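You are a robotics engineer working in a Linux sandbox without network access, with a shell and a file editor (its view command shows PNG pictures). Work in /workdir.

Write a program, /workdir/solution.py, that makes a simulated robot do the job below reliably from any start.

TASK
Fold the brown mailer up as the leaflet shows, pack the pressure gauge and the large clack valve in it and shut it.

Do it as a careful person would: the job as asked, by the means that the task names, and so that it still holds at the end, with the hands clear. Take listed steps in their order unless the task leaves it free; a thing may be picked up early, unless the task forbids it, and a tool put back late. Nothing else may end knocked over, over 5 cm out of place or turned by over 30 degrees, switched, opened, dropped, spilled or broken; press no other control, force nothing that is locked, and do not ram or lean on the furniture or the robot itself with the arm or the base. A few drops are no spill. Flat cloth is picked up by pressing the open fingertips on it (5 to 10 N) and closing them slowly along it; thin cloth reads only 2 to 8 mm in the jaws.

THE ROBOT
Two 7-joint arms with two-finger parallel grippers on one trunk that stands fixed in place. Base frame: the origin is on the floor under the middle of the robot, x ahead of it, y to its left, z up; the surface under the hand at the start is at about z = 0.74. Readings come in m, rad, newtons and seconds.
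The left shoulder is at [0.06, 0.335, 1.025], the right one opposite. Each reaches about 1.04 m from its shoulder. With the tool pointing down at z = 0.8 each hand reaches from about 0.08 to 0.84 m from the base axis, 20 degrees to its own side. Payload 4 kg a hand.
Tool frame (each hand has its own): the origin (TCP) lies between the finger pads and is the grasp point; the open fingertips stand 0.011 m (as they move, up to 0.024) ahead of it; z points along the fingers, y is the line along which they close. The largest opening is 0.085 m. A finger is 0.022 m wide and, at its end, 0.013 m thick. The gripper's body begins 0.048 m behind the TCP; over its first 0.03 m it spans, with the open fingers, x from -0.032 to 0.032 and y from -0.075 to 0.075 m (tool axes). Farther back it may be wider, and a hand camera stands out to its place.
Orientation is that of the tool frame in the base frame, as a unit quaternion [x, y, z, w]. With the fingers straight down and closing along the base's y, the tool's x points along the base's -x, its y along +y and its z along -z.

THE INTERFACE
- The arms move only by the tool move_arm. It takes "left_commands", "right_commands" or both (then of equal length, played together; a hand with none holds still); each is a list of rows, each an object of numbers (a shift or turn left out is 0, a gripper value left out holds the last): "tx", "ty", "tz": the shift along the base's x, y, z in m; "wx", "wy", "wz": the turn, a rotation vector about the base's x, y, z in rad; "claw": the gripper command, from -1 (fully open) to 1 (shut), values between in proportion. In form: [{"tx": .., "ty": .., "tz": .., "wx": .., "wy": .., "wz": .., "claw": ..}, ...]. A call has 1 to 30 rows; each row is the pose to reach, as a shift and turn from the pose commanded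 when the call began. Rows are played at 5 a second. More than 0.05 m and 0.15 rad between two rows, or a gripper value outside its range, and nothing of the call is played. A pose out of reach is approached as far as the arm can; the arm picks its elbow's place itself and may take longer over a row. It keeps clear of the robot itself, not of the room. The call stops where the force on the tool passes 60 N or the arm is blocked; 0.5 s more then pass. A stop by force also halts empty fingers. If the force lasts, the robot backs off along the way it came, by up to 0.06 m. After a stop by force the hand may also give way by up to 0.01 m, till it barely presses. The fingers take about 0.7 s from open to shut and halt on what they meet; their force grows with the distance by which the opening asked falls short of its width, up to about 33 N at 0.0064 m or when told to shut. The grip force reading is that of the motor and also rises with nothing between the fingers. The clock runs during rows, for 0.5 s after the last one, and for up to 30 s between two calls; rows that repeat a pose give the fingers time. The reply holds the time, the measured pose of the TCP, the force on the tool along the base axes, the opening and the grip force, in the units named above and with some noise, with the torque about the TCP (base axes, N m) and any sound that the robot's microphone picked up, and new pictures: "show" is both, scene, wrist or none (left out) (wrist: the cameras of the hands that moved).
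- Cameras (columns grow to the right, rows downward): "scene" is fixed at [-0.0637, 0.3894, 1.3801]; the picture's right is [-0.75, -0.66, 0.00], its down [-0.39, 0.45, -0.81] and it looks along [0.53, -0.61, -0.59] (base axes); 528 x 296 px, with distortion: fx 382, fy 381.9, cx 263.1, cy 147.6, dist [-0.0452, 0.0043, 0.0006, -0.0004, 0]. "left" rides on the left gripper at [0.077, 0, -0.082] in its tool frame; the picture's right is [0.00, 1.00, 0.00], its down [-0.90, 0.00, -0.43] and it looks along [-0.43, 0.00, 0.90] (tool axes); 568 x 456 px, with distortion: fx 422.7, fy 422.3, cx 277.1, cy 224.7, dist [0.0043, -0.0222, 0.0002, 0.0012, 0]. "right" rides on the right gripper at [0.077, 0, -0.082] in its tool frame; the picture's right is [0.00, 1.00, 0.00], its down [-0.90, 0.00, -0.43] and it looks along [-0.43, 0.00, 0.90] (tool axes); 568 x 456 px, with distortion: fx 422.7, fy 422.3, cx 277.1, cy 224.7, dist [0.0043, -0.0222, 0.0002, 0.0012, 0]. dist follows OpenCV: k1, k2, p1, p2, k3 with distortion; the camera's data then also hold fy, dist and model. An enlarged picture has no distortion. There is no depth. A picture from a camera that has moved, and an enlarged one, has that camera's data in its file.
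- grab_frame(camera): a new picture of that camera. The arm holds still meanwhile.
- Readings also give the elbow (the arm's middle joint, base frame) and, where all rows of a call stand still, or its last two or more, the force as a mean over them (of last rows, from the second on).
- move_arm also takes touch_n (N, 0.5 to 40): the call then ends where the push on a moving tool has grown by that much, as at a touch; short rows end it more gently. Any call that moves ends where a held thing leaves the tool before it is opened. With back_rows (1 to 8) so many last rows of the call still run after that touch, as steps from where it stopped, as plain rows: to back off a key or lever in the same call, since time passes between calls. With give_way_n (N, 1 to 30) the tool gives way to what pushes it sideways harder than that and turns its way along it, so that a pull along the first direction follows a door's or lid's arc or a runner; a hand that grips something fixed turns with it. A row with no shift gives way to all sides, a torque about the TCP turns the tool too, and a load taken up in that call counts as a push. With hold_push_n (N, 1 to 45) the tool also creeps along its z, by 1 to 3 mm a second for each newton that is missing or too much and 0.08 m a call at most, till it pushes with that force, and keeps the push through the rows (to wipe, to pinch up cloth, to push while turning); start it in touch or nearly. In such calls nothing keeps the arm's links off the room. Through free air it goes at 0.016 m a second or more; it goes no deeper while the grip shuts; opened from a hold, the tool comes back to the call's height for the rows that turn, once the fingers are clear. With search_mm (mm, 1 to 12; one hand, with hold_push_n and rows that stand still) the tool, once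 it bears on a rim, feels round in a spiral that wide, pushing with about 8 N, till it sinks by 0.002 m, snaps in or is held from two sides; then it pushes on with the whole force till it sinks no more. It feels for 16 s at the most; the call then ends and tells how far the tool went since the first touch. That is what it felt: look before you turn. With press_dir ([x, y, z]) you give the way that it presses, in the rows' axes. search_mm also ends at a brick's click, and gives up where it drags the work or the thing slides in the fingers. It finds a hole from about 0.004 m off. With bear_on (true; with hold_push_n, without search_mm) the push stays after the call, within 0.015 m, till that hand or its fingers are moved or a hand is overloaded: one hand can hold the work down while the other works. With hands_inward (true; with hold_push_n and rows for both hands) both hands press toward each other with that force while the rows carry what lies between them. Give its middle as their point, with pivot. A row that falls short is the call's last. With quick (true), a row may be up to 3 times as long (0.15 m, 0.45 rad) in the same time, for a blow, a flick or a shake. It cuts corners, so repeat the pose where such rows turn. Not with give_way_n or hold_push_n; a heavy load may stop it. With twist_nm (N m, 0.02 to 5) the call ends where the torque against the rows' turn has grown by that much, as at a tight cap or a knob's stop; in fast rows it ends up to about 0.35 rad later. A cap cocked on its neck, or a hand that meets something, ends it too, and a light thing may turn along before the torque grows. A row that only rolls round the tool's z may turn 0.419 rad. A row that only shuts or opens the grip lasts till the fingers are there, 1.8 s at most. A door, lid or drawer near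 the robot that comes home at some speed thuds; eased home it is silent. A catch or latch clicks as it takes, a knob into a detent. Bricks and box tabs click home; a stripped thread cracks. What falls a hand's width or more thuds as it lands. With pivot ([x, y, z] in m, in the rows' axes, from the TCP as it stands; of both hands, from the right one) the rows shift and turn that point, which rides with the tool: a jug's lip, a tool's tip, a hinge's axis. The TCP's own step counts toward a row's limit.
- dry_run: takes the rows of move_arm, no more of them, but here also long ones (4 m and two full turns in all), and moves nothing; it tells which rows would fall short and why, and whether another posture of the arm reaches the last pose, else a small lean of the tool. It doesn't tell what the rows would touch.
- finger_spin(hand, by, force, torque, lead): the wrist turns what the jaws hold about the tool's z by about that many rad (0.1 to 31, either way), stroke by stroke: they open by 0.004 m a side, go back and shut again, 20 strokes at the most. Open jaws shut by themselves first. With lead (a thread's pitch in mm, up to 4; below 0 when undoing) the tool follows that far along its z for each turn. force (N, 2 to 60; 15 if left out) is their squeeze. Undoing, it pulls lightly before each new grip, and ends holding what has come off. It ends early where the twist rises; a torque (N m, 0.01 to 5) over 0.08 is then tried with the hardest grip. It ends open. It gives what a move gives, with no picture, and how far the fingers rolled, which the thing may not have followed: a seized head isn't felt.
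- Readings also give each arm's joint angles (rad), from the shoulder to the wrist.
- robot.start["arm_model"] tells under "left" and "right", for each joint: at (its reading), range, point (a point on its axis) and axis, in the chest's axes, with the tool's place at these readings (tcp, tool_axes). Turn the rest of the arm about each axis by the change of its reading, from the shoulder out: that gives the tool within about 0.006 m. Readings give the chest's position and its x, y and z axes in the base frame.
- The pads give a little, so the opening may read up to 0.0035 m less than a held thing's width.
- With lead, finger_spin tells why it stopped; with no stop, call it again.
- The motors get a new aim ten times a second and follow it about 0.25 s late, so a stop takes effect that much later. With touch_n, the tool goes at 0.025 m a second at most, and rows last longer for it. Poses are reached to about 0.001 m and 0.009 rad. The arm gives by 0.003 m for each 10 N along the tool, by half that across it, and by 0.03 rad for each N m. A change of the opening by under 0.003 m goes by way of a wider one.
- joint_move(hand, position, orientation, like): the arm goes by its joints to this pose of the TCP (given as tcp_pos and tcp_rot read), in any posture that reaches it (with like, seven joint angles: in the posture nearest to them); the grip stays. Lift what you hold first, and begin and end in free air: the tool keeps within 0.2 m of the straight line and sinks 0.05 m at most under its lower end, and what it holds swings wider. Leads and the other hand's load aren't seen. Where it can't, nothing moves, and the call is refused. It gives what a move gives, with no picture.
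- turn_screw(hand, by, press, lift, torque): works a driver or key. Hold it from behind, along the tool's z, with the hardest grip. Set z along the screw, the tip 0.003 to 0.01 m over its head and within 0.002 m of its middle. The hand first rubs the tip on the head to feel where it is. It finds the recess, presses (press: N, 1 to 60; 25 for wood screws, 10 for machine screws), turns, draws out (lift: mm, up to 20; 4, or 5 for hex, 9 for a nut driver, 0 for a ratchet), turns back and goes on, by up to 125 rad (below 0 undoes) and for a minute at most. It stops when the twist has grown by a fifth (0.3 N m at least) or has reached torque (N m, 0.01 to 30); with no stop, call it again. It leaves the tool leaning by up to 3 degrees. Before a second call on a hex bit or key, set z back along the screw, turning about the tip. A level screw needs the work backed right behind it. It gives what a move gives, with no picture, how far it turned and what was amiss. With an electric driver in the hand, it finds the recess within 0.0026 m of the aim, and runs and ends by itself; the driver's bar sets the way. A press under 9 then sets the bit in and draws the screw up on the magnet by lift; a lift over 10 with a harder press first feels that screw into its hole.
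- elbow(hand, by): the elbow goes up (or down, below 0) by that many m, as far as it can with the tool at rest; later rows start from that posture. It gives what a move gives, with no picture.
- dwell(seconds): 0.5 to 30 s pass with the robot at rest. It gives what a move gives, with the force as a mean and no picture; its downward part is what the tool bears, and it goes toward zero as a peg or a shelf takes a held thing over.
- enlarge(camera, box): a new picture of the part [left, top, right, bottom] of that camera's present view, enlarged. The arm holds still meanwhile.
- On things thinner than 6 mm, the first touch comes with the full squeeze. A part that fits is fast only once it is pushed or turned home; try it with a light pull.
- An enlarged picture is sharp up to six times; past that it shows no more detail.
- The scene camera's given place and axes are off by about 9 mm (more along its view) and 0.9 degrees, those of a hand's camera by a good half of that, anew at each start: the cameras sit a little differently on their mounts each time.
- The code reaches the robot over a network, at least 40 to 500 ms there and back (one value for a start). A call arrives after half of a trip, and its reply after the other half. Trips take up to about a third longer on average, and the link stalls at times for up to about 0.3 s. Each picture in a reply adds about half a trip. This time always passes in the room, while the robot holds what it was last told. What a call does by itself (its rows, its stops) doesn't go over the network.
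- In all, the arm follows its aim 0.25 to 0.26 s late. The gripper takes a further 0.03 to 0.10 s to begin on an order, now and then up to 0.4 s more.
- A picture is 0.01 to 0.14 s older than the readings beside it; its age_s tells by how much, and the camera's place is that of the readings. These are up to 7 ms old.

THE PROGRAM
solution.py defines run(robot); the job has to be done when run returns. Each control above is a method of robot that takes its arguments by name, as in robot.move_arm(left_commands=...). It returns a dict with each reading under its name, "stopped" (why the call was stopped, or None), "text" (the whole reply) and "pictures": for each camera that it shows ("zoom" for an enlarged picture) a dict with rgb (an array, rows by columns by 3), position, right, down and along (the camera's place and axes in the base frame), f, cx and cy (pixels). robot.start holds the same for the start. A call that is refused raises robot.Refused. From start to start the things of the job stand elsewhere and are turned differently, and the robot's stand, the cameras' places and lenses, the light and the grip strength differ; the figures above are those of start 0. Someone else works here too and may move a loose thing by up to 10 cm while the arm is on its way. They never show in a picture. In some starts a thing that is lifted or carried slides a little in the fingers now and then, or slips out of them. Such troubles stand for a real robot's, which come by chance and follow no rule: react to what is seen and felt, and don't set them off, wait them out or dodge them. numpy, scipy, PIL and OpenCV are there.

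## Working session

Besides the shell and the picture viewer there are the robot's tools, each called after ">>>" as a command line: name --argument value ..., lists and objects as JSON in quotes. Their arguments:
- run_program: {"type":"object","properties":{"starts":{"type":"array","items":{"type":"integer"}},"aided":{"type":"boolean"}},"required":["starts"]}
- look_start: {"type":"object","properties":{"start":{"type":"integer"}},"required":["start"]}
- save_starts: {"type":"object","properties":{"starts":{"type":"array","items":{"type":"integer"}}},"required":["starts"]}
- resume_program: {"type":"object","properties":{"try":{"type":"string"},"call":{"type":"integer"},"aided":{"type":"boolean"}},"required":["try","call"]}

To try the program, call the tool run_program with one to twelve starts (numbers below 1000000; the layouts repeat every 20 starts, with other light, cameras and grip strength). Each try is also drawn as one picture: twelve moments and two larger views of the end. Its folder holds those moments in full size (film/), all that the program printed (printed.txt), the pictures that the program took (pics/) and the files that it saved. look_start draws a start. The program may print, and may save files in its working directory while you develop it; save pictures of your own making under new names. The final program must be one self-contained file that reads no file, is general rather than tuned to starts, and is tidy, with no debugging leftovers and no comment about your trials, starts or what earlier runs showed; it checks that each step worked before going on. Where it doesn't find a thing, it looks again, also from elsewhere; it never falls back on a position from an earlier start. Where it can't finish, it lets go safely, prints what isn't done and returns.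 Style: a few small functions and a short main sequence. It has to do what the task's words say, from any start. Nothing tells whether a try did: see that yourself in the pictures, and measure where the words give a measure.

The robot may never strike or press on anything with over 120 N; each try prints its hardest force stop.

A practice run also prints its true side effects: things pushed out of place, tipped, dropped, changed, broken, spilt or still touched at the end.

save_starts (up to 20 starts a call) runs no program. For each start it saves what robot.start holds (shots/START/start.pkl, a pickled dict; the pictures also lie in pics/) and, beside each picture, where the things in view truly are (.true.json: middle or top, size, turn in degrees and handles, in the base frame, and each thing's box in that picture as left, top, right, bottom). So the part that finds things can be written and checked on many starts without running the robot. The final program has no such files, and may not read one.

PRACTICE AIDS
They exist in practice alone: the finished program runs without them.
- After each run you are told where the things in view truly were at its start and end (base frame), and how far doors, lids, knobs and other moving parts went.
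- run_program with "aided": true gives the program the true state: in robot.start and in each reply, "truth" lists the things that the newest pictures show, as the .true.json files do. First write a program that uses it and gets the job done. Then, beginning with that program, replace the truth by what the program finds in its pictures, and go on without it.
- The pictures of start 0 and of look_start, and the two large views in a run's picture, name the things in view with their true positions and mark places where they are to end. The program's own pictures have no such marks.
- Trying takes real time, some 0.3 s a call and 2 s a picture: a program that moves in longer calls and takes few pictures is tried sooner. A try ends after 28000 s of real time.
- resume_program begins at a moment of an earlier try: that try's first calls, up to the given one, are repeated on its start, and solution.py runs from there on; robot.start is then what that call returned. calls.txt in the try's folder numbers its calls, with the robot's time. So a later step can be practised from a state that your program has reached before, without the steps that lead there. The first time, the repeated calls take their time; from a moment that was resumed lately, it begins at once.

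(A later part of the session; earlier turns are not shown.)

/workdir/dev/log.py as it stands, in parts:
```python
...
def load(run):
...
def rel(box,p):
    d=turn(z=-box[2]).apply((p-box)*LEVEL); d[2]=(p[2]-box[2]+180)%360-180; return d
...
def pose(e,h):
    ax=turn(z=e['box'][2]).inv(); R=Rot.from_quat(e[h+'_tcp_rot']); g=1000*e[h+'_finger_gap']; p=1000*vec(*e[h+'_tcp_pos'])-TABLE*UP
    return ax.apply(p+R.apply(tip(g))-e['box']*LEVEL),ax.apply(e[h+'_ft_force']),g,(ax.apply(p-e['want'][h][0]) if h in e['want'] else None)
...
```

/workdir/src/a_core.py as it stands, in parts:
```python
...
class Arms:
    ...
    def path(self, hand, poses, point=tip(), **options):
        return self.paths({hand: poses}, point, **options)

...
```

```bash
cd /workdir && cat src/b_eyes.py src/c_place.py
```

```text
# ---------------------------------------------------------------- seeing

# Right half of the blank: each panel's parent, the place of its crease, and its corners. The lid lies toward +Y.
PANELS = {
    'floor': (None, None, [(0, -51.5), (83.5, -51.5), (83.5, 51.5), (0, 51.5)]),
    'front': ('floor', (0, -51.5), [(0, -51.5), (81, -51.5), (81, -112.4), (0, -112.4)]),
    'back': ('floor', (0, 51.5), [(0, 51.5), (81, 51.5), (81, 112.4), (0, 112.4)]),
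    'lid': ('back', (0, 112.4), [(0, 112.4), (72, 112.4), (72, 212), (0, 212)]),
    'tuck': ('lid', (0, 212), [(0, 212), (68, 212), (67.5, 247), (63, 259), (50, 266.4), (0, 266.4)]),
    'wing': ('lid', (72, 0), [(72, 113), (85, 117), (100, 128), (124, 157), (124, 187), (72, 206)]),
    'front ear': ('front', (80, 0), [(80, -54), (127.3, -54), (127.3, -94), (104, -108.5), (80, -110)]),
    'back ear': ('back', (80, 0), [(80, 54), (127.3, 54), (127.3, 94), (104, 108.5), (80, 110)]),
    'outer': ('floor', (83.5, 0), [(83.5, -53), (144.5, -53), (144.5, 53), (83.5, 53)]),
    'strip': ('outer', (144.5, 0), [(144.5, -49), (151, -49), (151, 49), (144.5, 49)]),
    'inner': ('strip', (151, 0), [(151, -49), (210, -46), (210, 46), (151, 49)]),
}
FLAT = {}
BACK_CREASED = {'back': 14.5}
FRONT_UP = {**BACK_CREASED, 'front': 87, 'front ear': -12}
EARS_OUT = {'front': 87, 'back': 87, 'front ear': -12, 'back ear': -12}
WALLS = {'front': 87, 'back': 87, 'front ear': 85, 'back ear': 85}
TRAY = {'front': 85, 'back': 85, 'front ear': 90, 'back ear': 90, 'outer': 90, 'strip': 90, 'inner': 90}
FLAPS = {**TRAY, 'wing': 95, 'tuck': 60}
AJAR = {**FLAPS, 'lid': 60}
SHUT = {**TRAY, 'back': 91, 'lid': 90, 'wing': 90, 'tuck': 90}

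# Each thing's width across its x, and its look from above: discs and bars, each with its pinkness and warmth over wood.
THINGS = {
    'clack valve': (33, [((-16, -21), (3, 21), (0, 0.25)), ((3, -4), (17, 4), (-0.35, 0.55))]),
    'pressure gauge': (38, [((-4, -32), (4, 0), (-0.3, 0.5)), ((0, 0), 19, (-0.2, 0.3)), ((0, 0), 17, (0.13, -0.35))]),
}
LIKENESS = 0.62

# Flat card is pinker than wood, the foot of a wall also warmer and darker: weights and limits for such a step.
SUNLIT = vec(1, 0, 0), vec(1, 0.25, 0.9)
SHADED = vec(1, 0.6, -0.25), vec(1, 0.7, 0.9)

CELL = 4
PLAN = np.stack([*np.meshgrid(np.arange(0, 960, CELL), np.arange(-720, 560, CELL)), np.zeros((320, 240))], -1)


def panels(angles):
    """Yields each panel's name and the corners of its two faces, with the creases at these angles."""
    for name, (_, _, corners) in PANELS.items():
        faces, link = np.array([(x, y, z) for z in (0, 3) for x, y in corners], float), name
        while link != 'floor':
            parent, crease, _ = PANELS[link]
            fold, pivot = turn(*np.cross(unit([*crease, 0]), UP) * angles.get(link, 0)), vec(*crease, 1.5)
            faces, link = fold.apply(faces - pivot) + pivot, parent
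        for s in (-1, 1):
            yield name, (faces * [s, 1, 1]).reshape(2, -1, 3)


def cells(points):
    """Columns and rows in the plan of the table."""
    return np.int32(np.round((np.asarray(points)[..., :2] - PLAN[0, 0, :2]) / CELL))


def cover(*poses):
    """The cells of the plan that the flat blank covers in these poses."""
    mask = np.zeros(PLAN.shape[:2], np.uint8)
    for _, faces in panels(FLAT):
        for pose in poses:
            cv2.fillConvexPoly(mask, cells(placed(pose, faces[0])), 1)
    return mask


def distance_from(mask):
    return CELL * cv2.distanceTransform(np.uint8(mask == 0), cv2.DIST_L2, 5)


def slopes(image):
    return np.nan_to_num(np.stack(np.gradient(cv2.GaussianBlur(np.float32(image), (0, 0), 1), axis=(0, 1)), -1))


class Camera:
    """What is learnt about a hand's camera: how it sits on its mount, and how the table's wood looks to it."""

    def __init__(self):
        self.mount, self.wood = np.zeros(6), None


class View:
    """A picture as pinkness, warmth and brightness. The first two don't change in shadow."""

    def __init__(self, picture, camera):
        self.lens, self.camera = picture, camera
        self.position = 1000 * vec(*picture['position']) - TABLE * UP
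        self.axes = np.array([picture[k] for k in ('right', 'down', 'along')], float).T
        light = np.log(cv2.GaussianBlur(picture['rgb'].astype(np.float32), (0, 0), 0.8) + 2)
        self.colour = light @ np.float32([[1, 1, 1 / 3], [-2, 0, 1 / 3], [1, -1, 1 / 3]])

    def project(self, points):
        lens, mount = self.lens, self.camera.mount
        p = turn(*mount[3:]).apply((points.reshape(-1, 3) - self.position) @ self.axes - mount[:3])
        x, y = np.clip(p[:, :2].T / np.maximum(p[:, 2], 1), -1.2, 1.2)
        (k1, k2, p1, p2, k3), r2 = lens['dist'], x * x + y * y
        k = 1 + r2 * (k1 + r2 * (k2 + r2 * k3))
        u = lens['cx'] + lens['f'] * (x * k + 2 * p1 * x * y + p2 * (r2 + 2 * x * x))
        v = lens['cy'] + lens['fy'] * (y * k + 2 * p2 * x * y + p1 * (r2 + 2 * y * y))
        return np.stack([u, v], -1).reshape(*points.shape[:-1], 2)

    def at(self, pixels):
        return cv2.remap(self.colour, np.float32(pixels), None, cv2.INTER_LINEAR, borderValue=[np.nan] * 3)

    def plan(self):
        return self.at(self.project(PLAN))

    def mask(self, pose, parts, scale=1):
        mask = np.zeros(scale * np.array(self.colour.shape[:2]), np.uint8)
        for _, faces in parts:
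            corners = self.project(placed(pose, faces.reshape(-1, 3)))
            cv2.fillConvexPoly(mask, cv2.convexHull(np.int32(16 * scale * corners)), 1, shift=4)
        return mask

    def outline(self, pose, angles):
        """Points where the mailer's outline runs along the table here, with their pixels and outward normals."""
        parts = list(panels(angles))
        sides = [side for _, faces in parts for side in zip(faces.reshape(-1, 3), np.roll(faces, 1, 1).reshape(-1, 3))]
        points, along = np.array([(a + unit(b - a) * t, unit(b - a)) for a, b in sides if max(a[2], b[2]) < 5
                                  for t in np.arange(3, norm(b - a) - 2, 5)]).transpose(1, 0, 2)
        pixels, mask = self.project(placed(pose, points)), self.mask(pose, parts, 2)
        normals = (self.project(placed(pose, points + along)) - pixels)[:, ::-1] * [1, -1]
        normals /= norm(normals, axis=1, keepdims=True) + 1e-9

        def covered(d):
            return cv2.remap(mask, np.float32(2 * (pixels + d * normals))[None], None, cv2.INTER_NEAREST)[0] > 0

        normals[~covered(-3)] *= -1
        keep = covered(-3) & ~covered(1.2) & ~covered(8)
        return points[keep], pixels[keep], normals[keep]

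    def edges(self, pose, angles, reach):
        """Moves each point of the outline, by up to reach pixels, to the step from card to wood."""
        points, pixels, normals = self.outline(pose, angles)
        if len(points) == 0:
            return points, pixels, normals
        offsets = np.arange(-reach - 5, reach + 5.1, 0.5)
        lines = pixels[:, None] + normals[:, None] * offsets[:, None]
        across = np.mean([self.at(lines + d * normals[:, None, ::-1] * [1, -1]) for d in (-2, 0, 2)], 0)
        step = cv2.filter2D(across, -1, np.float32([[1] * 10 + [0] + [-1] * 10]) / 10)[:, 10:-10]
        weights, limits = SHADED if 'outer' in angles else SUNLIT
        score = np.nan_to_num(step @ weights * (abs(step) < limits).all(2))
        found = np.isfinite(step).all((1, 2)) & (score.max(1) > 0.05)
        return points[found], (pixels + normals * offsets[10 + score.argmax(1), None])[found], normals[found]

    def left_behind(self, pose, before, after):
        """The names of the panels whose former place still shows card."""
        pink, warm, bright = np.moveaxis(cv2.blur(self.colour, (5, 5)) - self.camera.wood, 2, 0)
        card = (pink > 0.06) & (abs(warm) < 0.25) & (bright > -1.2)
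        bare = cv2.dilate(self.mask(pose, panels(after)), np.ones((15, 15))) == 0
        places = [(part[0], bare & (self.mask(pose, [part]) > 0)) for part in panels(before)]
        return {name for name, place in places if place.sum() > 150 and card[place].mean() > 0.7}

    def find(self, name):
        """The best match for a thing that lies on wood or card: its score, place and yaw."""
        height = self.position[2]
        x, y = np.meshgrid(np.arange(-60, 1.2 * height, 2), np.arange(-0.9 * height, 0.9 * height, 2))
        ahead = np.degrees(np.arctan2(*self.axes[1::-1, 2]))
        grid = placed((*self.position[:2], ahead), np.dstack([x, y, 0 * x + 10]))
        colour = np.float32(self.at(self.project(grid)) - self.camera.wood)
        on_wood = cv2.blur(np.float32(abs(colour[..., 1]) < 0.3), (37, 37))[18:-18, 18:-18] > 0.6
        colour = np.clip(np.nan_to_num(colour[..., :2]), -0.6, 0.6) * (colour[..., 2:] > -1.2)
        scores = {thing: on_wood * np.array([cv2.matchTemplate(colour, sketch(thing, yaw), cv2.TM_CCOEFF_NORMED)
                                             for yaw in range(0, 360, 8)]) for thing in THINGS}
        best_nearby = cv2.dilate(np.max(list(scores.values()), (0, 1)), np.ones((25, 25)))
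        score = scores[name] * (scores[name] >= best_nearby)
        k, row, column = np.unravel_index(score.argmax(), score.shape)
        return score.max(), grid[row + 18, column + 18] * LEVEL, ahead + 8 * k


def sketch(name, yaw):
    image = np.zeros((74, 74, 2), np.float32)
    for start, end, colour in THINGS[name][1]:
        draw = cv2.circle if np.isscalar(end) else cv2.rectangle
        draw(image, np.add(start, 37), end if np.isscalar(end) else np.add(end, 37), colour, -1)
    image = cv2.warpAffine(image, cv2.getRotationMatrix2D((37, 37), -yaw, 1), (74, 74))
    return cv2.resize(image, (37, 37), interpolation=cv2.INTER_AREA)


def search(views):
    """The pose at which the flat blank's outline best matches the steps in pinkness on the table."""
    field, found = 0, []
    for view in views:
        slope = slopes(view.plan())
        calm = (norm(slope[:, :, 1], axis=2) < 0.05) & (norm(slope[:, :, 2], axis=2) < 0.12)
        field = field + np.clip(slope[:, :, 0], -0.04, 0.04) * calm[..., None]
    for yaw in range(-180, 180, 4):
        shape = slopes(cover((*PLAN[70, 70, :2], yaw))[:141, :141])
        score = cv2.matchTemplate(np.float32(field), shape, cv2.TM_CCORR)
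        row, column = np.unravel_index(score.argmax(), score.shape)
        found.append((score.max(), *PLAN[row + 70, column + 70, :2], yaw))
    return vec(*max(found)[1:])


def fit(views, pose, angles=FLAT, cameras=()):
    """Fits the mailer's pose, and the cameras' mounts, to its outline; also gives the share of it that agrees."""
    for reach in (28, 14, 7, 4):
        marks, guess = [(view, *view.edges(pose, angles, reach)) for view in views], pose

        def misses(x):
            for k, camera in enumerate(cameras):
                camera.mount = x[3 + 6 * k:9 + 6 * k].copy()
            return np.concatenate([np.sum((view.project(placed(x, points)) - pixels) * normals, 1)
                                   for view, points, pixels, normals in marks if len(points)]
                                  + [camera.mount / [3, 3, 4, 0.4, 0.4, 0.4] for camera in cameras]
                                  + [(x[:3] - guess) / [30, 30, 8]])

        x = np.concatenate([pose, *[camera.mount for camera in cameras]])
        x = least_squares(misses, x, loss='cauchy', f_scale=reach / 5).x
        pose, agreeing = x[:3], np.sum(abs(misses(x)[:-len(x)]) < 2)
    return pose, agreeing / max(40, sum(len(view.outline(pose, angles)[0]) for view in views))


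# ---------------------------------------------------------------- finding the mailer and the things

MIDDLE = vec(0, 45, 0)


def wrist_offset(hand, p):
    """From the shoulder to the wrist of an upright hand with its fingertips at p."""
    return p + 334 * UP - SHOULDER[hand]


def least_spin(hand, places):
    """How far the hand must be spun, its own way round, to keep the wrist off its limit at these places."""
    return 20 + max(-SIDE[hand] * np.degrees(np.arctan2(*wrist_offset(hand, p)[1::-1])) for p in places)


class Job(Arms):
    """The arms, with their cameras and what these have seen of the table and the things on it."""

    def __init__(self, robot):
        super().__init__(robot)
        self.cameras, self.things = {h: Camera() for h in HANDS}, {}
        self.bare = self.edge = self.goal = None

    def upright(self, p, spin=0.):
        """The pose in the box frame of a hand that points down at p of the base frame."""
        return self.local(p), self.axes.inv() * turn(z=spin) * DOWN

    def look(self, places, spin=0.):
        """Brings open hands up, across and down to these places of the base frame and returns what they see."""
        rise, poses = {}, {}
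        for hand, p in places.items():
            wrist, here = wrist_offset(hand, p), self.where(hand, tip(85), aimed=True)
            p = p - wrist * LEVEL * max(0, 1 - np.sqrt(680 ** 2 - wrist[2] ** 2) / norm(wrist * LEVEL))
            there, R = self.upright(p, -SIDE[hand] * max(spin, least_spin(hand, [p]) - 8))
            top = max(here[2], there[2]) * UP
            rise[hand], poses[hand] = [(here * LEVEL + top, self.turned(hand))], [(there * LEVEL + top, R), (there, R)]
        self.paths(rise, tip(85))
        self.paths(poses, tip(85), gap=85)
        self.paths({h: poses[h][-1:] for h in poses}, tip(85), show='wrist')
        self.settle(*poses)
        return [View(self.reply['pictures'][h], self.cameras[h]) for h in poses]

    def look_at_mailer(self, ahead, height, hands=HANDS, spin=0.):
        return self.look({h: placed(self.box, MIDDLE) + [ahead, -170 * SIDE[h], height] for h in hands}, spin)


def find_blank(job):
    """Looks over the whole table for the flat blank."""
    views = []
    for x in (300, 520):
        views += job.look({h: vec(x, -70 - 200 * SIDE[h], 340) for h in HANDS})
    job.box = search(views)
    return views


def survey(job):
    """Finds the blank, calibrates the cameras on it, finds the things and the bare table, and picks the work place."""
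    for _ in range(3):
        wide = find_blank(job)
        views = job.look_at_mailer(-60, 280) + job.look_at_mailer(40, 280, spin=180) + job.look_at_mailer(0, 200, spin=250)
        job.box, share = fit(wide + views, job.box, cameras=job.cameras.values())
        if share > 0.3:
            break
    check(share > 0.3, 'finding the flat mailer')
    ring, plans = abs(distance_from(cover(job.box)) - 26) < 14, [(view.camera, view.plan()) for view in wide + views]
    for camera in job.cameras.values():
        camera.wood = np.nanmedian([plan[ring] for owner, plan in plans if owner is camera], (0, 1))
    bare = np.any([(abs(plan - camera.wood) < [0.07, 0.2, 1]).all(2) for camera, plan in plans], 0)
    locate(job, FLAT)
    for name in THINGS:
        score, job.things[name], _ = max((view.find(name) for view in wide[::2]), key=lambda found: found[0])
        if score < LIKENESS:
            sight(job, name)
    job.bare, job.edge, job.goal = work_place(cv2.medianBlur(np.uint8(bare), 5) > cover(job.box), job.box)


def locate(job, angles, hands=HANDS):
    """Measures where the mailer is, folded to these angles; searches more widely if it isn't where it was."""
    near = [vec(x, 0, 0) for x in (0, -14, 14)]
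    far = [vec(x, y, 0) for x in range(-100, 101, 25) for y in range(-100, 101, 40)]
    for attempt in range(4):
        views = job.look_at_mailer(-85, 320 if attempt % 2 else 220, hands)
        pose, share = max((fit(views, job.box + shift, angles) for shift in (far if attempt % 2 else near)),
                          key=lambda found: found[1])
        if share > (0.6 if 'outer' in angles else 0.2):
            moved, job.box = norm(pose - job.box), pose
            if moved < 25:
                return views
        elif angles is FLAT and hands is HANDS and attempt % 2:
            find_blank(job)
    raise NotDone('finding the mailer again')


def sight(job, name):
    """Finds a thing's place and yaw from close above, searching the table if it isn't where it was."""
    lookouts = [job.things[name] + 260 * UP] + [vec(x, y, 300) for x, y in ((300, 200), (520, 200), (520, 0), (300, 0))]
    place = job.things[name] + 110 * UP
    for _ in range(12):
        score, p, yaw = job.look({'left': place - [20, 0, 0]})[0].find(name)
        if score > LIKENESS and norm(p + 110 * UP - place) < 45:
            job.things[name] = p
            return p, yaw
        if score < LIKENESS and not lookouts:
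            break
        place = p + 110 * UP if score > LIKENESS else lookouts.pop(0)
    raise NotDone('finding the ' + name)


# ---------------------------------------------------------------- carrying the things

def pick(job, p, yaw, width):
    """Grips a thing across its width with the left hand and lifts it a little; False if the jaws miss it."""
    least = least_spin('left', [p])
    (p, R), P = job.upright(p, (yaw - 90 - least) % 180 + least), tip(width)
    job.path('left', [(p + 110 * UP, R), (p + 28 * UP, R)], P, gap=width + 26)
    if job.go('left', p + 4 * UP, R, P, touch_n=5):
        job.shift('left', 0, gap=0, rest=3)
        if abs(job.gap('left') - width) < 3:
            return job.go('left', p + 28 * UP, R, P, may_stop=True)
    job.shift('left', 0, gap=width + 26, rest=2)
    return False


def carry(job, name, way, height, is_there):
    """Picks a thing up, takes it along way(its place) and sets it down at the end; again if it slips out."""
    width = THINGS[name][0]
    for _ in range(6):
        p, yaw = sight(job, name)
        if is_there(p):
            return
        if not pick(job, p, yaw, width):
            continue
        job.path('left', way(job.where('left', tip(width))), tip(width), pace=25, may_stop=True)
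        if job.gap('left') > width - 5:
            job.shift('left', (height - job.where('left', tip(width))[2]) * UP, touch_n=4)
        job.things[name], held = placed(job.box, job.where('left', tip(width))) * LEVEL, job.gap('left') > width - 5
        job.shift('left', 0, gap=width + 8, rest=2)
        job.shift('left', 85 * UP)
        if held and is_there(job.things[name]):
            return
    raise NotDone('carrying the ' + name)


def room_left(goal, way):
    """How far each cell of the plan lies from the blank on its way and from the hands at work on it."""
    busy = cover(*way)
    cv2.fillConvexPoly(busy, cells(placed(goal, [(0, -60, 0), (-250, -60, 0), (-250, 60, 0), (0, 60, 0)])), 1)
    cv2.circle(busy, cells(placed(goal, [-124, 60, 0])), 70 // CELL, 1, -1)
    return distance_from(busy)


def park(job, name, room):
    """Puts a thing on the nearest free spot of the table."""
    cost = norm(PLAN - job.things[name], axis=2) + 3 * np.maximum(PLAN[..., 0] - 600, 0)
    free = (room > 65) & (distance_from(~job.bare) > 38) & (PLAN[..., 1] > 0) & (PLAN[..., 0] < 700)
    for other in THINGS.keys() - {name}:
        free &= norm(PLAN - job.things[other], axis=2) > 85
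    check(free.any(), 'finding room for the ' + name)
    spot = PLAN[free][cost[free].argmin()]
    end = job.upright(spot + 28 * UP, max(0, least_spin('left', [spot])))
    carry(job, name, lambda start: [end], 4, lambda p: norm(p - spot) < 8)


# ---------------------------------------------------------------- setting the blank out

def work_place(bare, blank):
    """This table's bare part and near edge, and a pose for the blank: square, in easy reach and clear of the leaflet."""
    x, y = PLAN[0, :, 0], PLAN[:, 0, 1]
    edge, table = x[np.argmax(bare.sum(0) > 30)], bare | (distance_from(cover(blank)) < 10)
    left_end = max(y[table[:, abs(x - edge - 40) < 30].mean(1) > 0.5], default=y[-1])
    leaflet = min(x[(table[abs(y + 120) < 80].mean(0) < 0.6) & (x > edge + 300)], default=x[-1])
    return bare & (y <= left_end)[:, None], edge, vec(min(max(420, edge + 70), leaflet - 300), -120, -90)


def route(start, goal):
    """Poses that shift the blank's middle to its goal and then turn the blank about it."""
    a, b, sweep = placed(start, MIDDLE), placed(goal, MIDDLE), (goal[2] - start[2] + 180) % 360 - 180
    steps = [(p, start[2]) for p in np.linspace(a, b, int(norm(b - a) / 15) + 2)]
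    steps += [(b, start[2] + yaw) for yaw in np.linspace(0, sweep, int(abs(sweep) / 5) + 2)]
    return [vec(*(p - turn(z=yaw).apply(MIDDLE))[:2], yaw) for p, yaw in steps]


def ease(way, corner, edge):
    """How many poses of the way the hands manage in this corner and the opposite one, and with what margin."""
    margins = []
    for pose in way:
        left, right = placed(pose, [corner, -corner])
        reaches = vec(norm(wrist_offset('left', left)), norm(wrist_offset('right', right)))
        margin = min(*700 - reaches, *reaches - 240, left[1] - right[1], left[0] - edge, right[0] - edge)
        if margin < 0 or abs(pose[2] - way[0][2]) > 100:
            break
        margins.append(margin)
    return len(margins), min(margins, default=0)


def slide(job, way):
    """Slides the blank along its way, as far as two shut hands in opposite corners of its outline can take it."""
    corner = max((vec(139 * a, 68 * b, 0) for a in (-1, 1) for b in (-1, 1)), key=lambda c: ease(way, c, job.edge))
    way = way[:ease(way, corner, job.edge)[0]]
    check(len(way) > 1, 'reaching the flat mailer')
    above, along, sweep = {}, {}, way[-1][2] - way[0][2]
    for hand, pin in (('left', corner), ('right', -corner)):
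        s, out = SIDE[hand], np.sign(pin)
        least = least_spin(hand, [placed(pose, pin) for pose in way]) + max(0, s * sweep)
        spin = -s * ((-s * (way[0][2] + 90) - least) % 180 + least) - way[0][2]
        places = [(way[0], pin + 5 * out), *[(pose, pin) for pose in way], (way[-1], pin - 3 * out)]
        along[hand] = [job.upright(placed(pose, p - 1.2 * UP), spin + pose[2]) for pose, p in places]
        above[hand] = [(pin + 5 * out + z * UP, along[hand][0][1]) for z in (200, 60, 12, 12)]
    job.paths({h: above[h][:1] for h in HANDS}, gap=0, may_stop=True)
    job.paths({h: above[h][1:] for h in HANDS}, may_stop=True)
    job.settle(*HANDS)
    job.paths(along, may_stop=True)
    job.box = way[-1]


def at_work_place(job, slack=1):
    return norm(job.box[:2] - job.goal[:2]) < 7 * slack and abs((job.box[2] - job.goal[2] + 180) % 360 - 180) < 3 * slack


def set_out(job):
    """Brings the blank to the work place, after moving the things out of its way."""
    for _ in range(10):
        way = route(job.box, job.goal)
        room = room_left(job.goal, way)
        crowded = [name for name, p in job.things.items() if room[tuple(cells(p)[::-1])] < 55]
        if crowded:
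            job.look({'right': vec(420, -380, 300)})
            park(job, crowded[0], room)
        elif at_work_place(job):
            return
        else:
            slide(job, way)
        locate(job, FLAT)
    raise NotDone('laying the flat mailer square')
```

```bash
cd /workdir && cat src/shim.py dev/log.py dev/summ.py dev/x_inbox.py dev/x_base.py dev/x1.py dev/over.py; ls runs | tail -30
```

```text
import pickle, sys, time, traceback
_SHORT={'front wall':'F','back wall':'B','lid':'L','tuck flap':'T'}
for _sd in ('left','right'):
    for _k,_v in {'front ear':'fe','back ear':'be','outer wall':'o','wall top':'t','inner wall':'i','lid wing':'w'}.items(): _SHORT[_sd+' '+_k]=_sd[0]+_v
_LOG=[]; _NOTES=[]
class Spy:
    def __init__(s,robot): s.r=robot; s.start=robot.start; s.Refused=robot.Refused
    def __getattr__(s,name):
        def call(**kw):
            f=sys._getframe(1); stack=[]; job=None
            while f and f.f_code.co_name not in('run','fold_tray'):
                stack.append('%s:%d'%(f.f_code.co_name,f.f_lineno))
                if isinstance(f.f_locals.get('self'),Arms): job=f.f_locals['self']
                f=f.f_back
            r=getattr(s.r,name)(**kw)
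            want={}
            for h in HANDS:
                if h+'_commands' in kw:
                    c=kw[h+'_commands'][-1]; p,R=job.aim[h]
                    want[h]=(p+1000*vec(*[c.get(k,0) for k in('tx','ty','tz')]),(Rot.from_rotvec([c.get(k,0) for k in('wx','wy','wz')])*R).as_quat(),len(kw[h+'_commands']))
            e={k:v for k,v in r.items() if k!='pictures'}
            e.update(stack=stack[::-1],call=name,opts={k:v for k,v in kw.items() if 'commands' not in k},box=job.box.copy(),want=want,notes=list(_NOTES),things=dict(job.things),
                     cams={h:(c.mount.copy(),c.wood) for h,c in job.cameras.items()},pictures={k:dict(v,rgb=cv2.imencode('.png',v['rgb'])[1]) for k,v in (r.get('pictures') or {}).items()},cpu=time.process_time())
            _NOTES.clear(); _LOG.append(e)
            return r
        return call
def _noting(name,f,fmt):
    def g(*a,**k):
        r=f(*a,**k); _NOTES.append((name,fmt(a,r))); return r
    return g
fit=_noting('fit',fit,lambda a,r:r)
View.find=_noting('find',View.find,lambda a,r:(a[1],*r))
_run=run
def run(robot):
    try: _run(Spy(robot))
    except Exception: traceback.print_exc(file=sys.stdout)
    finally: pickle.dump((_LOG,_NOTES),open('log.pkl','wb'))
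"""log.py RUN(e.g. 061_start3) [regex on stack] : prints the calls of a shim log"""
import sys,pickle,glob,re,numpy as np
exec(open('/workdir/src/a_core.py').read())
SH={'front wall':'F','back wall':'B','lid':'L','tuck flap':'T'}
for sd in ('left','right'):
    for k,v in {'front ear':'fe','back ear':'be','outer wall':'o','wall top':'t','inner wall':'i','lid wing':'w'}.items(): SH[sd+' '+k]=sd[0]+v
SKIP=('until_done','send','play','paths','path','go','shift','call','<lambda>','<genexpr>','<listcomp>','look_at_mailer')
def load(run):
    L,notes=pickle.load(open(glob.glob('/workdir/runs/'+run)[0]+'/log.pkl','rb')); A={}; TH={}
    for n,e in enumerate(L):
        for v in e['pictures'].values():
            if v['rgb'].ndim<3: v['rgb']=cv2.imdecode(v['rgb'],1)
        T={x['name']:x for x in e.get('truth') or []}; TH.update(T); e['T']=T; e['TH']=dict(TH); e['n']=n+1
        e['fresh']={SH[k[13:]]:x['now'] for k,x in T.items() if k[13:] in SH}; A.update(e['fresh']); e['A']=dict(A)
        e['tag']='/'.join(x for x in e['stack'] if x.split(':')[0] not in SKIP)
        e['true']=true_box(T,A); e['after']=L[n+1]['notes'] if n+1<len(L) else notes
    return L
def true_box(T,A):
    P={'front wall':(0,-51.5),'back wall':(0,51.5),'left outer wall':(-83.5,0),'right outer wall':(83.5,0)}
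    if abs(A.get('B',0))<1: P.update({'lid':(0,112.4),'tuck flap':(0,212)})
    if abs(A.get('lo',0))<1 and abs(A.get('ro',0))<1: P.update({'left inner wall':(-151.15,0),'right inner wall':(151.15,0)})
    a=[];b=[];yaw=None
    if 'brown mailer' in T: a.append((0,0)); b.append(T['brown mailer']['centre'][:2]); yaw=T['brown mailer']['yaw']
    for k,v in P.items():
        if 'brown mailer '+k in T: a.append(v); b.append(T['brown mailer '+k]['pivot'][:2])
    if len(a)<2 and yaw is None: return None
    a=np.array(a)@[1,1j]; b=1000*np.array(b)@[1,1j]
    r=np.sum((b-b.mean())*np.conj(a-a.mean()))+(1e4*np.exp(1j*np.radians(yaw)) if yaw is not None else 0); r/=abs(r); c=b.mean()-r*a.mean()
    return vec(c.real,c.imag,np.degrees(np.angle(r)))
def rel(box,p):
    d=turn(z=-box[2]).apply((p-box)*LEVEL); d[2]=(p[2]-box[2]+180)%360-180; return d
def extra(e):
    x=[l for l in e['text'].split('\n') if l and not l.startswith(('time','left_','right_','chest','left joints','right joints','stopped in','hardest press','stops so far','pictures'))]
    st=e['stopped'] or ''
    return ('' if not st else ' STOP '+('touch' if 'changed by as much' in st else st[11:75]))+(' TEXT '+' '.join(x)[:150].replace('out of reach, approached as far as the arm can','OOR') if x else '')
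def pose(e,h):
    ax=turn(z=e['box'][2]).inv(); R=Rot.from_quat(e[h+'_tcp_rot']); g=1000*e[h+'_finger_gap']; p=1000*vec(*e[h+'_tcp_pos'])-TABLE*UP
    return ax.apply(p+R.apply(tip(g))-e['box']*LEVEL),ax.apply(e[h+'_ft_force']),g,(ax.apply(p-e['want'][h][0]) if h in e['want'] else None)
def line(e,prev=None,keys=None):
    o='%d t%.0f %s'%(e['n'],e['time'],e['tag'] if prev is None else e['tag'].split('/')[-1] if prev['tag'].split(':')[0]==e['tag'].split(':')[0] else e['tag'])
    for h in (e['want'] or HANDS):
        p,f,g,d=pose(e,h); o+=' %s %.0f,%.0f,%.1f g%.1f f%.0f,%.0f,%.0f'%(h[0].upper(),*p,g,*f)
        if d is not None and norm(d)>2: o+=' e%.0f,%.0f,%.0f'%tuple(d)
    o+=' |'+''.join(' %s=%.0f'%(k,v) for k,v in e['fresh'].items() if (k in keys if keys else prev is None and abs(v)>1.5 or prev is not None and abs(v-prev['A'].get(k,0))>1.5))
    if e['true'] is not None:
        d=rel(e['box'],e['true'])
        if norm(d)>1.5: o+=' box%.0f,%.0f,%.1f'%tuple(d)
    for k,v in e['after']:
        if k=='fit': o+=' FIT %.2f'%v[1]+(' err %.1f,%.1f,%.1f'%tuple(rel(e['true'],v[0])) if e['true'] is not None else '')
        if k=='find':
            t=e['TH'].get('large clack valve' if 'valve' in v[0] else v[0]); o+=' FIND %s %.2f'%(v[0][:5],v[1])
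            if t and v[2] is not None: o+=' off %.0f,%.0f'%(norm(v[2][:2]-1000*vec(*t['centre'][:2])),(v[3]-t['yaw']+90)%180-90)
    return (o+extra(e)).replace('-0,','0,').replace('-0 ','0 ')
if __name__=='__main__':
    L=load(sys.argv[1]); pat=sys.argv[2] if len(sys.argv)>2 else '.'; prev=None
    for e in L:
        ok=(eval('%d in range(%s)'%(e['n'],pat.replace('-',','))) if re.fullmatch(r'\d+-\d+',pat) else re.search(pat,e['tag']+extra(e)+(' FIT' if e['after'] else '')))
        if ok: print(line(e,prev,sys.argv[3].split() if len(sys.argv)>3 else None)); prev=e
"""summ.py RUNS... : per step: calls, max force of the working hand, max box offset, key angles at its end"""
import sys; sys.path.insert(0,'/workdir/dev')
from log import *
def step(e):
    s=[x.split(':')[0] for x in e['stack'] if x.split(':')[0] not in SKIP] or ['?']
    for k in ('park','slide','pack','bend_flaps','grip_flaps','square_left_wing','square_walls','fold_ears','fold_tuck','fold_wing'):
        if k in s: return k
    return s[0] if 'set_out' not in s else 'survey'
AB=dict(crease_back=('cb','B'),raise_front=('rf','F'),raise_back=('rb','F B L'),fold_ears=('ears','F B lfe lbe rfe rbe'),square_walls=('sq','F B'),bend_flaps=('bend','lt li rt ri'),square_left_wing=('nudge','lw rw'),grip_flaps=('pinch','lt rt'),raise_sides=('sides','F B lt rt li ri'),latch_side=('latch','F B lt li rt ri'),pack=('pack',''),fold_wing=('wing','lw rw'),fold_tuck=('tuck','T L'),fold_flaps=('fl',''),shut_lid=('shut','L T F'),park=('park',''),slide=('slide',''),survey=('sv',''))
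for run in sys.argv[1:]:
    for r in sorted(glob.glob('/workdir/runs/'+run)):
        L=load(r.split('/')[-1]); groups=[]
        for e in L:
            k=step(e)
            if k not in AB or 'locate' in e['tag'] and k=='survey' and groups: continue
            if not groups or groups[-1][0]!=k: groups.append((k,[]))
            groups[-1][1].append(e)
        o=r.split('/')[-1]+':'
        for k,es in groups:
            if k in('survey','fold_flaps'): continue
            f=max(norm(e[h+'_ft_force']) for e in es for h in (e['want'] or []) if not e['opts'].get('bear_on')) if any(e['want'] for e in es) else 0
            d=[rel(e['box'],e['true']) for e in es[-3:] if e['true'] is not None]
            o+=' %s[%d]'%(AB[k][0],es[0]['n'])+(' f%.0f'%f if f>19 else '')+(' off%.0f,%.0f,%.0f'%tuple(d[-1]) if d and norm(d[-1])>4.5 and k not in('slide','survey','crease_back') else '')
            a=[es[-1]['A'].get(n) for n in AB[k][1].split()]; o+=(' '+'/'.join('%.0f'%v if v is not None else '?' for v in a) if a else '')
            n=sum('out of reach' in e['text'] for e in es); o+=' OOR%d'%n if n else ''
        print(o.replace('-0','0'))

_pack=pack
def pack(job,name,x):
    _pack(job,name,x)
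    job.look({'left': job.things[name] + [-20,0,110]})[0].find(name)
    job.go('left', (-170, -40, 130), tool())

# ---- experiment helpers (truth)
def true_box(job):
    T={x['name']:x for x in job.reply.get('truth') or []}
    b=T['brown mailer']; return vec(1000*b['centre'][0],1000*b['centre'][1],b['yaw'])
def angles(job):
    return {_SHORT[x['name'][13:]]:round(x['now']) for x in job.reply.get('truth') or [] if x['name'][13:] in _SHORT and abs(x['now'])>1.5}
def st(job,h,P=None):
    p=job.where(h,tip(job.gap(h)) if P is None else P); f=job.force(h)
    return '%s %.1f,%.1f,%.2f f%.1f,%.1f,%.1f'%(h[0].upper(),*p,*f)
def _run(robot):
    job=Job(robot); job.box=true_box(job); job.look_at_mailer(-85,220); job.box=true_box(job)
    def both(): return ' '.join(st(job,h,outer_tip(SIDE[h],85)) for h in HANDS)
    job.paths({h: [(vec(SIDE[h] * 178, 0, 100), tool(0, 4 * SIDE[h]))] for h in HANDS}, tip(85), gap=85)
    squeeze = dict(hold_push_n=5.5, hands_inward=True)
    def down(y,z,lean):
        jaws(job, [(221, 8, lean, 85)] * 2, pace=30,y=y); job.settle(*HANDS)
    def up(y,lean):
        jaws(job, [(221, key_of(job)[1], lean, 85),(221, 12, lean, 85)], y=y)
        try: job.box=true_box(job)
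        except Exception: print('no truth')
    for y,z,lean in ((0,-.3,4),(-26,-.3,4),(0,1,4)):
        print('ramp',y,z,lean); down(y,z,lean); x0=213.5 if y==0 else 210.5
        jaws(job, [(219, z, lean, 85)]*2,y=y)
        for x in np.arange(x0,x0-5.1,-1):
            jaws(job, [(x, z, lean, 85)]*2,y=y); print('  ',x,both(),angles(job))
            if abs(job.force('left')[0])>10: break
        up(y,lean)
    for rep in range(4):
        for name,y,z,lean,x in (('A',0,-.3,4,213),('B',0,-.3,4,211.3),('C',-26,-.3,4,210),('D',0,-1.3,4,213),('E',-26,-1,4,208.3)):
            down(y,z,lean)
            jaws(job, [(219, z, lean, 85), (219, z, lean, 85), (x, z, lean, 85)],y=y); a=both()
            jaws(job, [(x, z, lean, 85)] * 6,y=y, **squeeze); print(name,a,'->',both(),angles(job))
            up(y,lean)
"""over.py RUN:call:STATE ... : overlays the model's outline (true pose) and found edges"""
import sys; sys.path.insert(0,'/workdir/dev')
from log import *
for f in 'b_eyes c_place d_fold'.split(): exec(open('/workdir/src/%s.py'%f).read())
from PIL import Image
def views_of(e):
    V=[]
    for h,p in e['pictures'].items():
        c=Camera(); c.mount,c.wood=e['cams'][h]; V.append(View(p,c))
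    return V
if __name__=='__main__':
    rows=[]; cache={}
    for a in sys.argv[1:]:
        run,n,state=a.split(':'); L=cache.setdefault(run,None) or load(run); cache[run]=L; e=L[int(n)-1]; ims=[]
        for v in views_of(e):
            im=v.lens['rgb'].copy()
            if state!='-':
                for p in v.outline(e['true'],eval(state))[1]: cv2.circle(im,tuple(np.int32(np.round(p))),0,(255,0,0),-1)
                for p in v.edges(e['true'],eval(state),7)[1]: cv2.circle(im,tuple(np.int32(np.round(p))),1,(0,255,0),-1)
            cv2.putText(im,a,(5,450),0,0.5,(255,255,0)); ims.append(im)
        rows+=ims
    while len(rows)%3 and len(rows)>3: rows.append(rows[0]*0)
    c=2 if len(rows)==4 or len(rows)==2 else min(3,len(rows))
    Image.fromarray(np.vstack([np.hstack(rows[i:i+c]) for i in range(0,len(rows),c)])).save('/workdir/my/a.png')
065_start22
065_start24
065_start25
065_start26
065_start33
065_start34
065_start37
065_start38
067_start22
067_start24
067_start26
067_start27
067_start28
067_start31
067_start33
067_start35
067_start36
067_start39
068_start40
068_start41
068_start42
068_start43
068_start44
068_start45
068_start46
068_start47
068_start48
068_start49
068_start50
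068_start58
```

```bash
cd /workdir && python3 dev/log.py 068_start44 'shut_lid' 'B L T F lw rw'; echo; python3 dev/log.py 068_start45 'shut_lid' 'B L T F lw rw'
```

```text
301 t783 shut_lid:1016/hold:204 L -128,-12,180.9 g29.8 f0,0,0 | lw=90 T=54 rw=89 L=-1
302 t788 hold:204 L -86,-16,72.7 g29.8 f1,0,0 | lw=90 F=84 L=-1 B=84 T=54 rw=89
303 t789 hold:205 L -86,-15,63.3 g29.8 f0,0,1 e0,0,9 | lw=90 F=84 L=-1 B=84 T=54 rw=89 STOP touch
304 t791 hold:207 L -85,-15,63.0 g30.5 f-2,-2,18 | lw=90 F=84 L=-1 B=84 T=54 rw=89
305 t795 shut_lid:1018 R 32,49,212.3 g42.4 f0,0,0 | T=54 lw=90 F=84 rw=89 L=-1 B=84
306 t801 shut_lid:1019 R 31,3,142.5 g71.8 f3,-8,22 e-1,-2,8 | T=54 lw=90 L=30 rw=89 F=84 B=83
307 t806 shut_lid:1020 R 31,-22,83.8 g43.4 f0,-2,3 e-1,-1,2 | T=-10 lw=90 F=84 L=81 rw=89 box-3,26,8.9
308 t808 shut_lid:1022 R 32,-32,74.5 g42.9 f1,0,2 | T=-30 lw=90 F=84 L=89 rw=89 box-1,23,8.6
309 t810 shut_lid:1024 R 32,-53,76.7 g85.2 f0,0,1 | T=-6 lw=90 F=84 L=88 rw=89 box-1,23,8.6
310 t812 shut_lid:1026 R 32,-59,62.1 g85.2 f1,2,3 | T=-10 F=84 lw=90 L=96 box-1,23,8.6
311 t818 dwell:200 L -87,-10,60.3 g30.6 f-4,3,17 R 32,-60,62.3 g85.2 f2,1,4 | T=-10 F=84 lw=90 L=96 box-1,23,8.7
312 t820 shut_lid:1029 R 31,-61,71.6 g85.2 f0,0,1 | T=-4 lw=90 F=84 L=91 rw=89 box0,23,8.7
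313 t824 shut_lid:1030 R 201,-60,250.6 g85.2 f0,0,0 | lw=90 L=59 F=84 T=-4 B=84 rw=89 box0,23,8.8
314 t825 release:212 L -89,-11,90.6 g29.8 f1,0,0 e-2,0,-14 | lw=90 T=-4 L=59 F=84 B=84 rw=89 box0,23,8.8
315 t826 release:214 L -118,-9,130.9 g29.8 f1,0,0 e1,2,0 | lw=90 T=-4 L=59 F=84 B=84 rw=89 box0,23,8.8
316 t830 shut_lid:1032 L -148,-1,168.8 g85.1 f1,0,0 e2,-1,-1 | lw=90 T=-4 L=59 B=84 F=84 rw=89 box0,23,8.8
317 t831 shut_lid:1033 L -148,-1,168.9 g85.1 f0,-1,0 e2,-1,-1 | lw=90 T=-4 L=59 B=84 F=84 rw=89 box0,23,8.8

273 t692 shut_lid:1016/hold:204 L -127,-13,180.5 g29.8 f-1,0,0 | lw=89 T=55 rw=89 L=0
274 t696 hold:204 L -86,-15,71.3 g29.8 f0,1,0 | lw=89 F=86 L=0 B=86 T=55 rw=89
275 t697 hold:205 L -85,-14,63.7 g29.8 f-1,0,1 e1,1,9 | lw=89 F=86 L=0 B=86 T=55 rw=89 STOP touch
276 t699 hold:207 L -84,-14,63.3 g31.3 f-3,-3,20 | lw=89 F=86 L=0 B=86 T=55 rw=89
277 t703 shut_lid:1018 R 31,51,211.5 g41.9 f0,0,-1 | T=55 lw=89 F=86 L=0 rw=89 B=86
278 t709 shut_lid:1019 R 31,5,129.4 g43.2 f-1,2,2 | T=113 lw=89 L=19 rw=89 F=86
279 t714 shut_lid:1020 R 32,-23,83.5 g43.4 f-1,-3,4 e0,-1,2 | lw=89 T=110 L=62 rw=89 F=86
280 t715 shut_lid:1022 R 33,-28,79.4 g41.9 f0,0,0 e1,1,5 | lw=89 T=102 L=70 rw=89 F=86 STOP row 5 (right hand): the held thing left the tool; the commanded 
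281 t717 shut_lid:1022 R 31,-31,74.9 g42.3 f2,0,2 | lw=89 T=99 L=76 rw=89 F=86
282 t718 shut_lid:1024 R 31,-53,78.1 g85.4 f0,0,1 | lw=89 T=99 L=76 F=86 rw=89
283 t720 shut_lid:1026 R 31,-60,61.4 g85.4 f0,1,2 | F=86 T=89 lw=89 L=91 rw=89
284 t727 dwell:200 L -84,-13,63.0 g30.4 f-2,-1,17 R 31,-60,61.5 g85.4 f1,-1,1 | F=86 T=89 lw=89 L=91 rw=89
285 t729 shut_lid:1029 R 32,-61,72.1 g85.4 f0,0,1 | lw=89 F=86 T=89 L=91 rw=89
286 t732 shut_lid:1030 R 200,-61,250.9 g85.4 f1,1,1 | lw=89 L=91 T=89 F=86 B=91 rw=89
287 t734 release:212 L -86,-15,98.3 g29.6 f0,0,1 e-1,-2,-9 | lw=89 L=91 T=89 F=86 B=91 rw=89
288 t735 release:214 L -116,-14,137.9 g29.6 f0,1,0 | lw=89 L=91 T=89 F=86 B=91 rw=89
289 t739 shut_lid:1032 L -150,1,169.1 g85.1 f0,0,0 | lw=89 L=91 B=91 T=89 F=86
290 t740 shut_lid:1033 L -150,1,169.1 g85.1 f0,-1,-1 | lw=89 L=91 B=91 T=89 F=86
```

```bash
cd /workdir && cat > my/g1.py <<'E'
import sys; sys.path.insert(0,'/workdir/dev')
from log import *
for r in sorted(glob.glob('/workdir/runs/06[78]_*')):
    L=load(r.split('/')[-1]); es=[e for e in L if e['tag'].startswith('shut_lid') and 'right' in e['want']]
    if not es: continue
    o=r[-11:]
    e=es[0]; A=e['A']; d=rel(e['box'],e['true']) if e['true'] is not None else [0,0,0]
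    o+=' B%.1f L%.1f T%.0f lw%.0f rw%.0f F%.0f box%.1f,%.1f,%.1f |'%(A['B'],A['L'],A['T'],A['lw'],A['rw'],A['F'],*d)
    for e in es[1:4]:
        p,f,g,d=pose(e,'right'); o+=' g%.1f f%.0f,%.0f,%.0f L%.0f T%.0f|'%(g,*f,e['A']['L'],e['A']['T'])
    print(o)
E
python3 my/g1.py
```

```text
Traceback (most recent call last):
  File "/workdir/my/g1.py", line 4, in <module>
    L=load(r.split('/')[-1]); es=[e for e in L if e['tag'].startswith('shut_lid') and 'right' in e['want']]
  File "/workdir/dev/log.py", line 9, in load
    L,notes=pickle.load(open(glob.glob('/workdir/runs/'+run)[0]+'/log.pkl','rb')); A={}; TH={}
                        ~~~~^^^^^^^^^^^^^^^^^^^^^^^^^^^^^^^^^^^^^^^^^^^^^^^^^^^^
FileNotFoundError: [Errno 2] No such file or directory: '/workdir/runs/067_start24/log.pkl'
```

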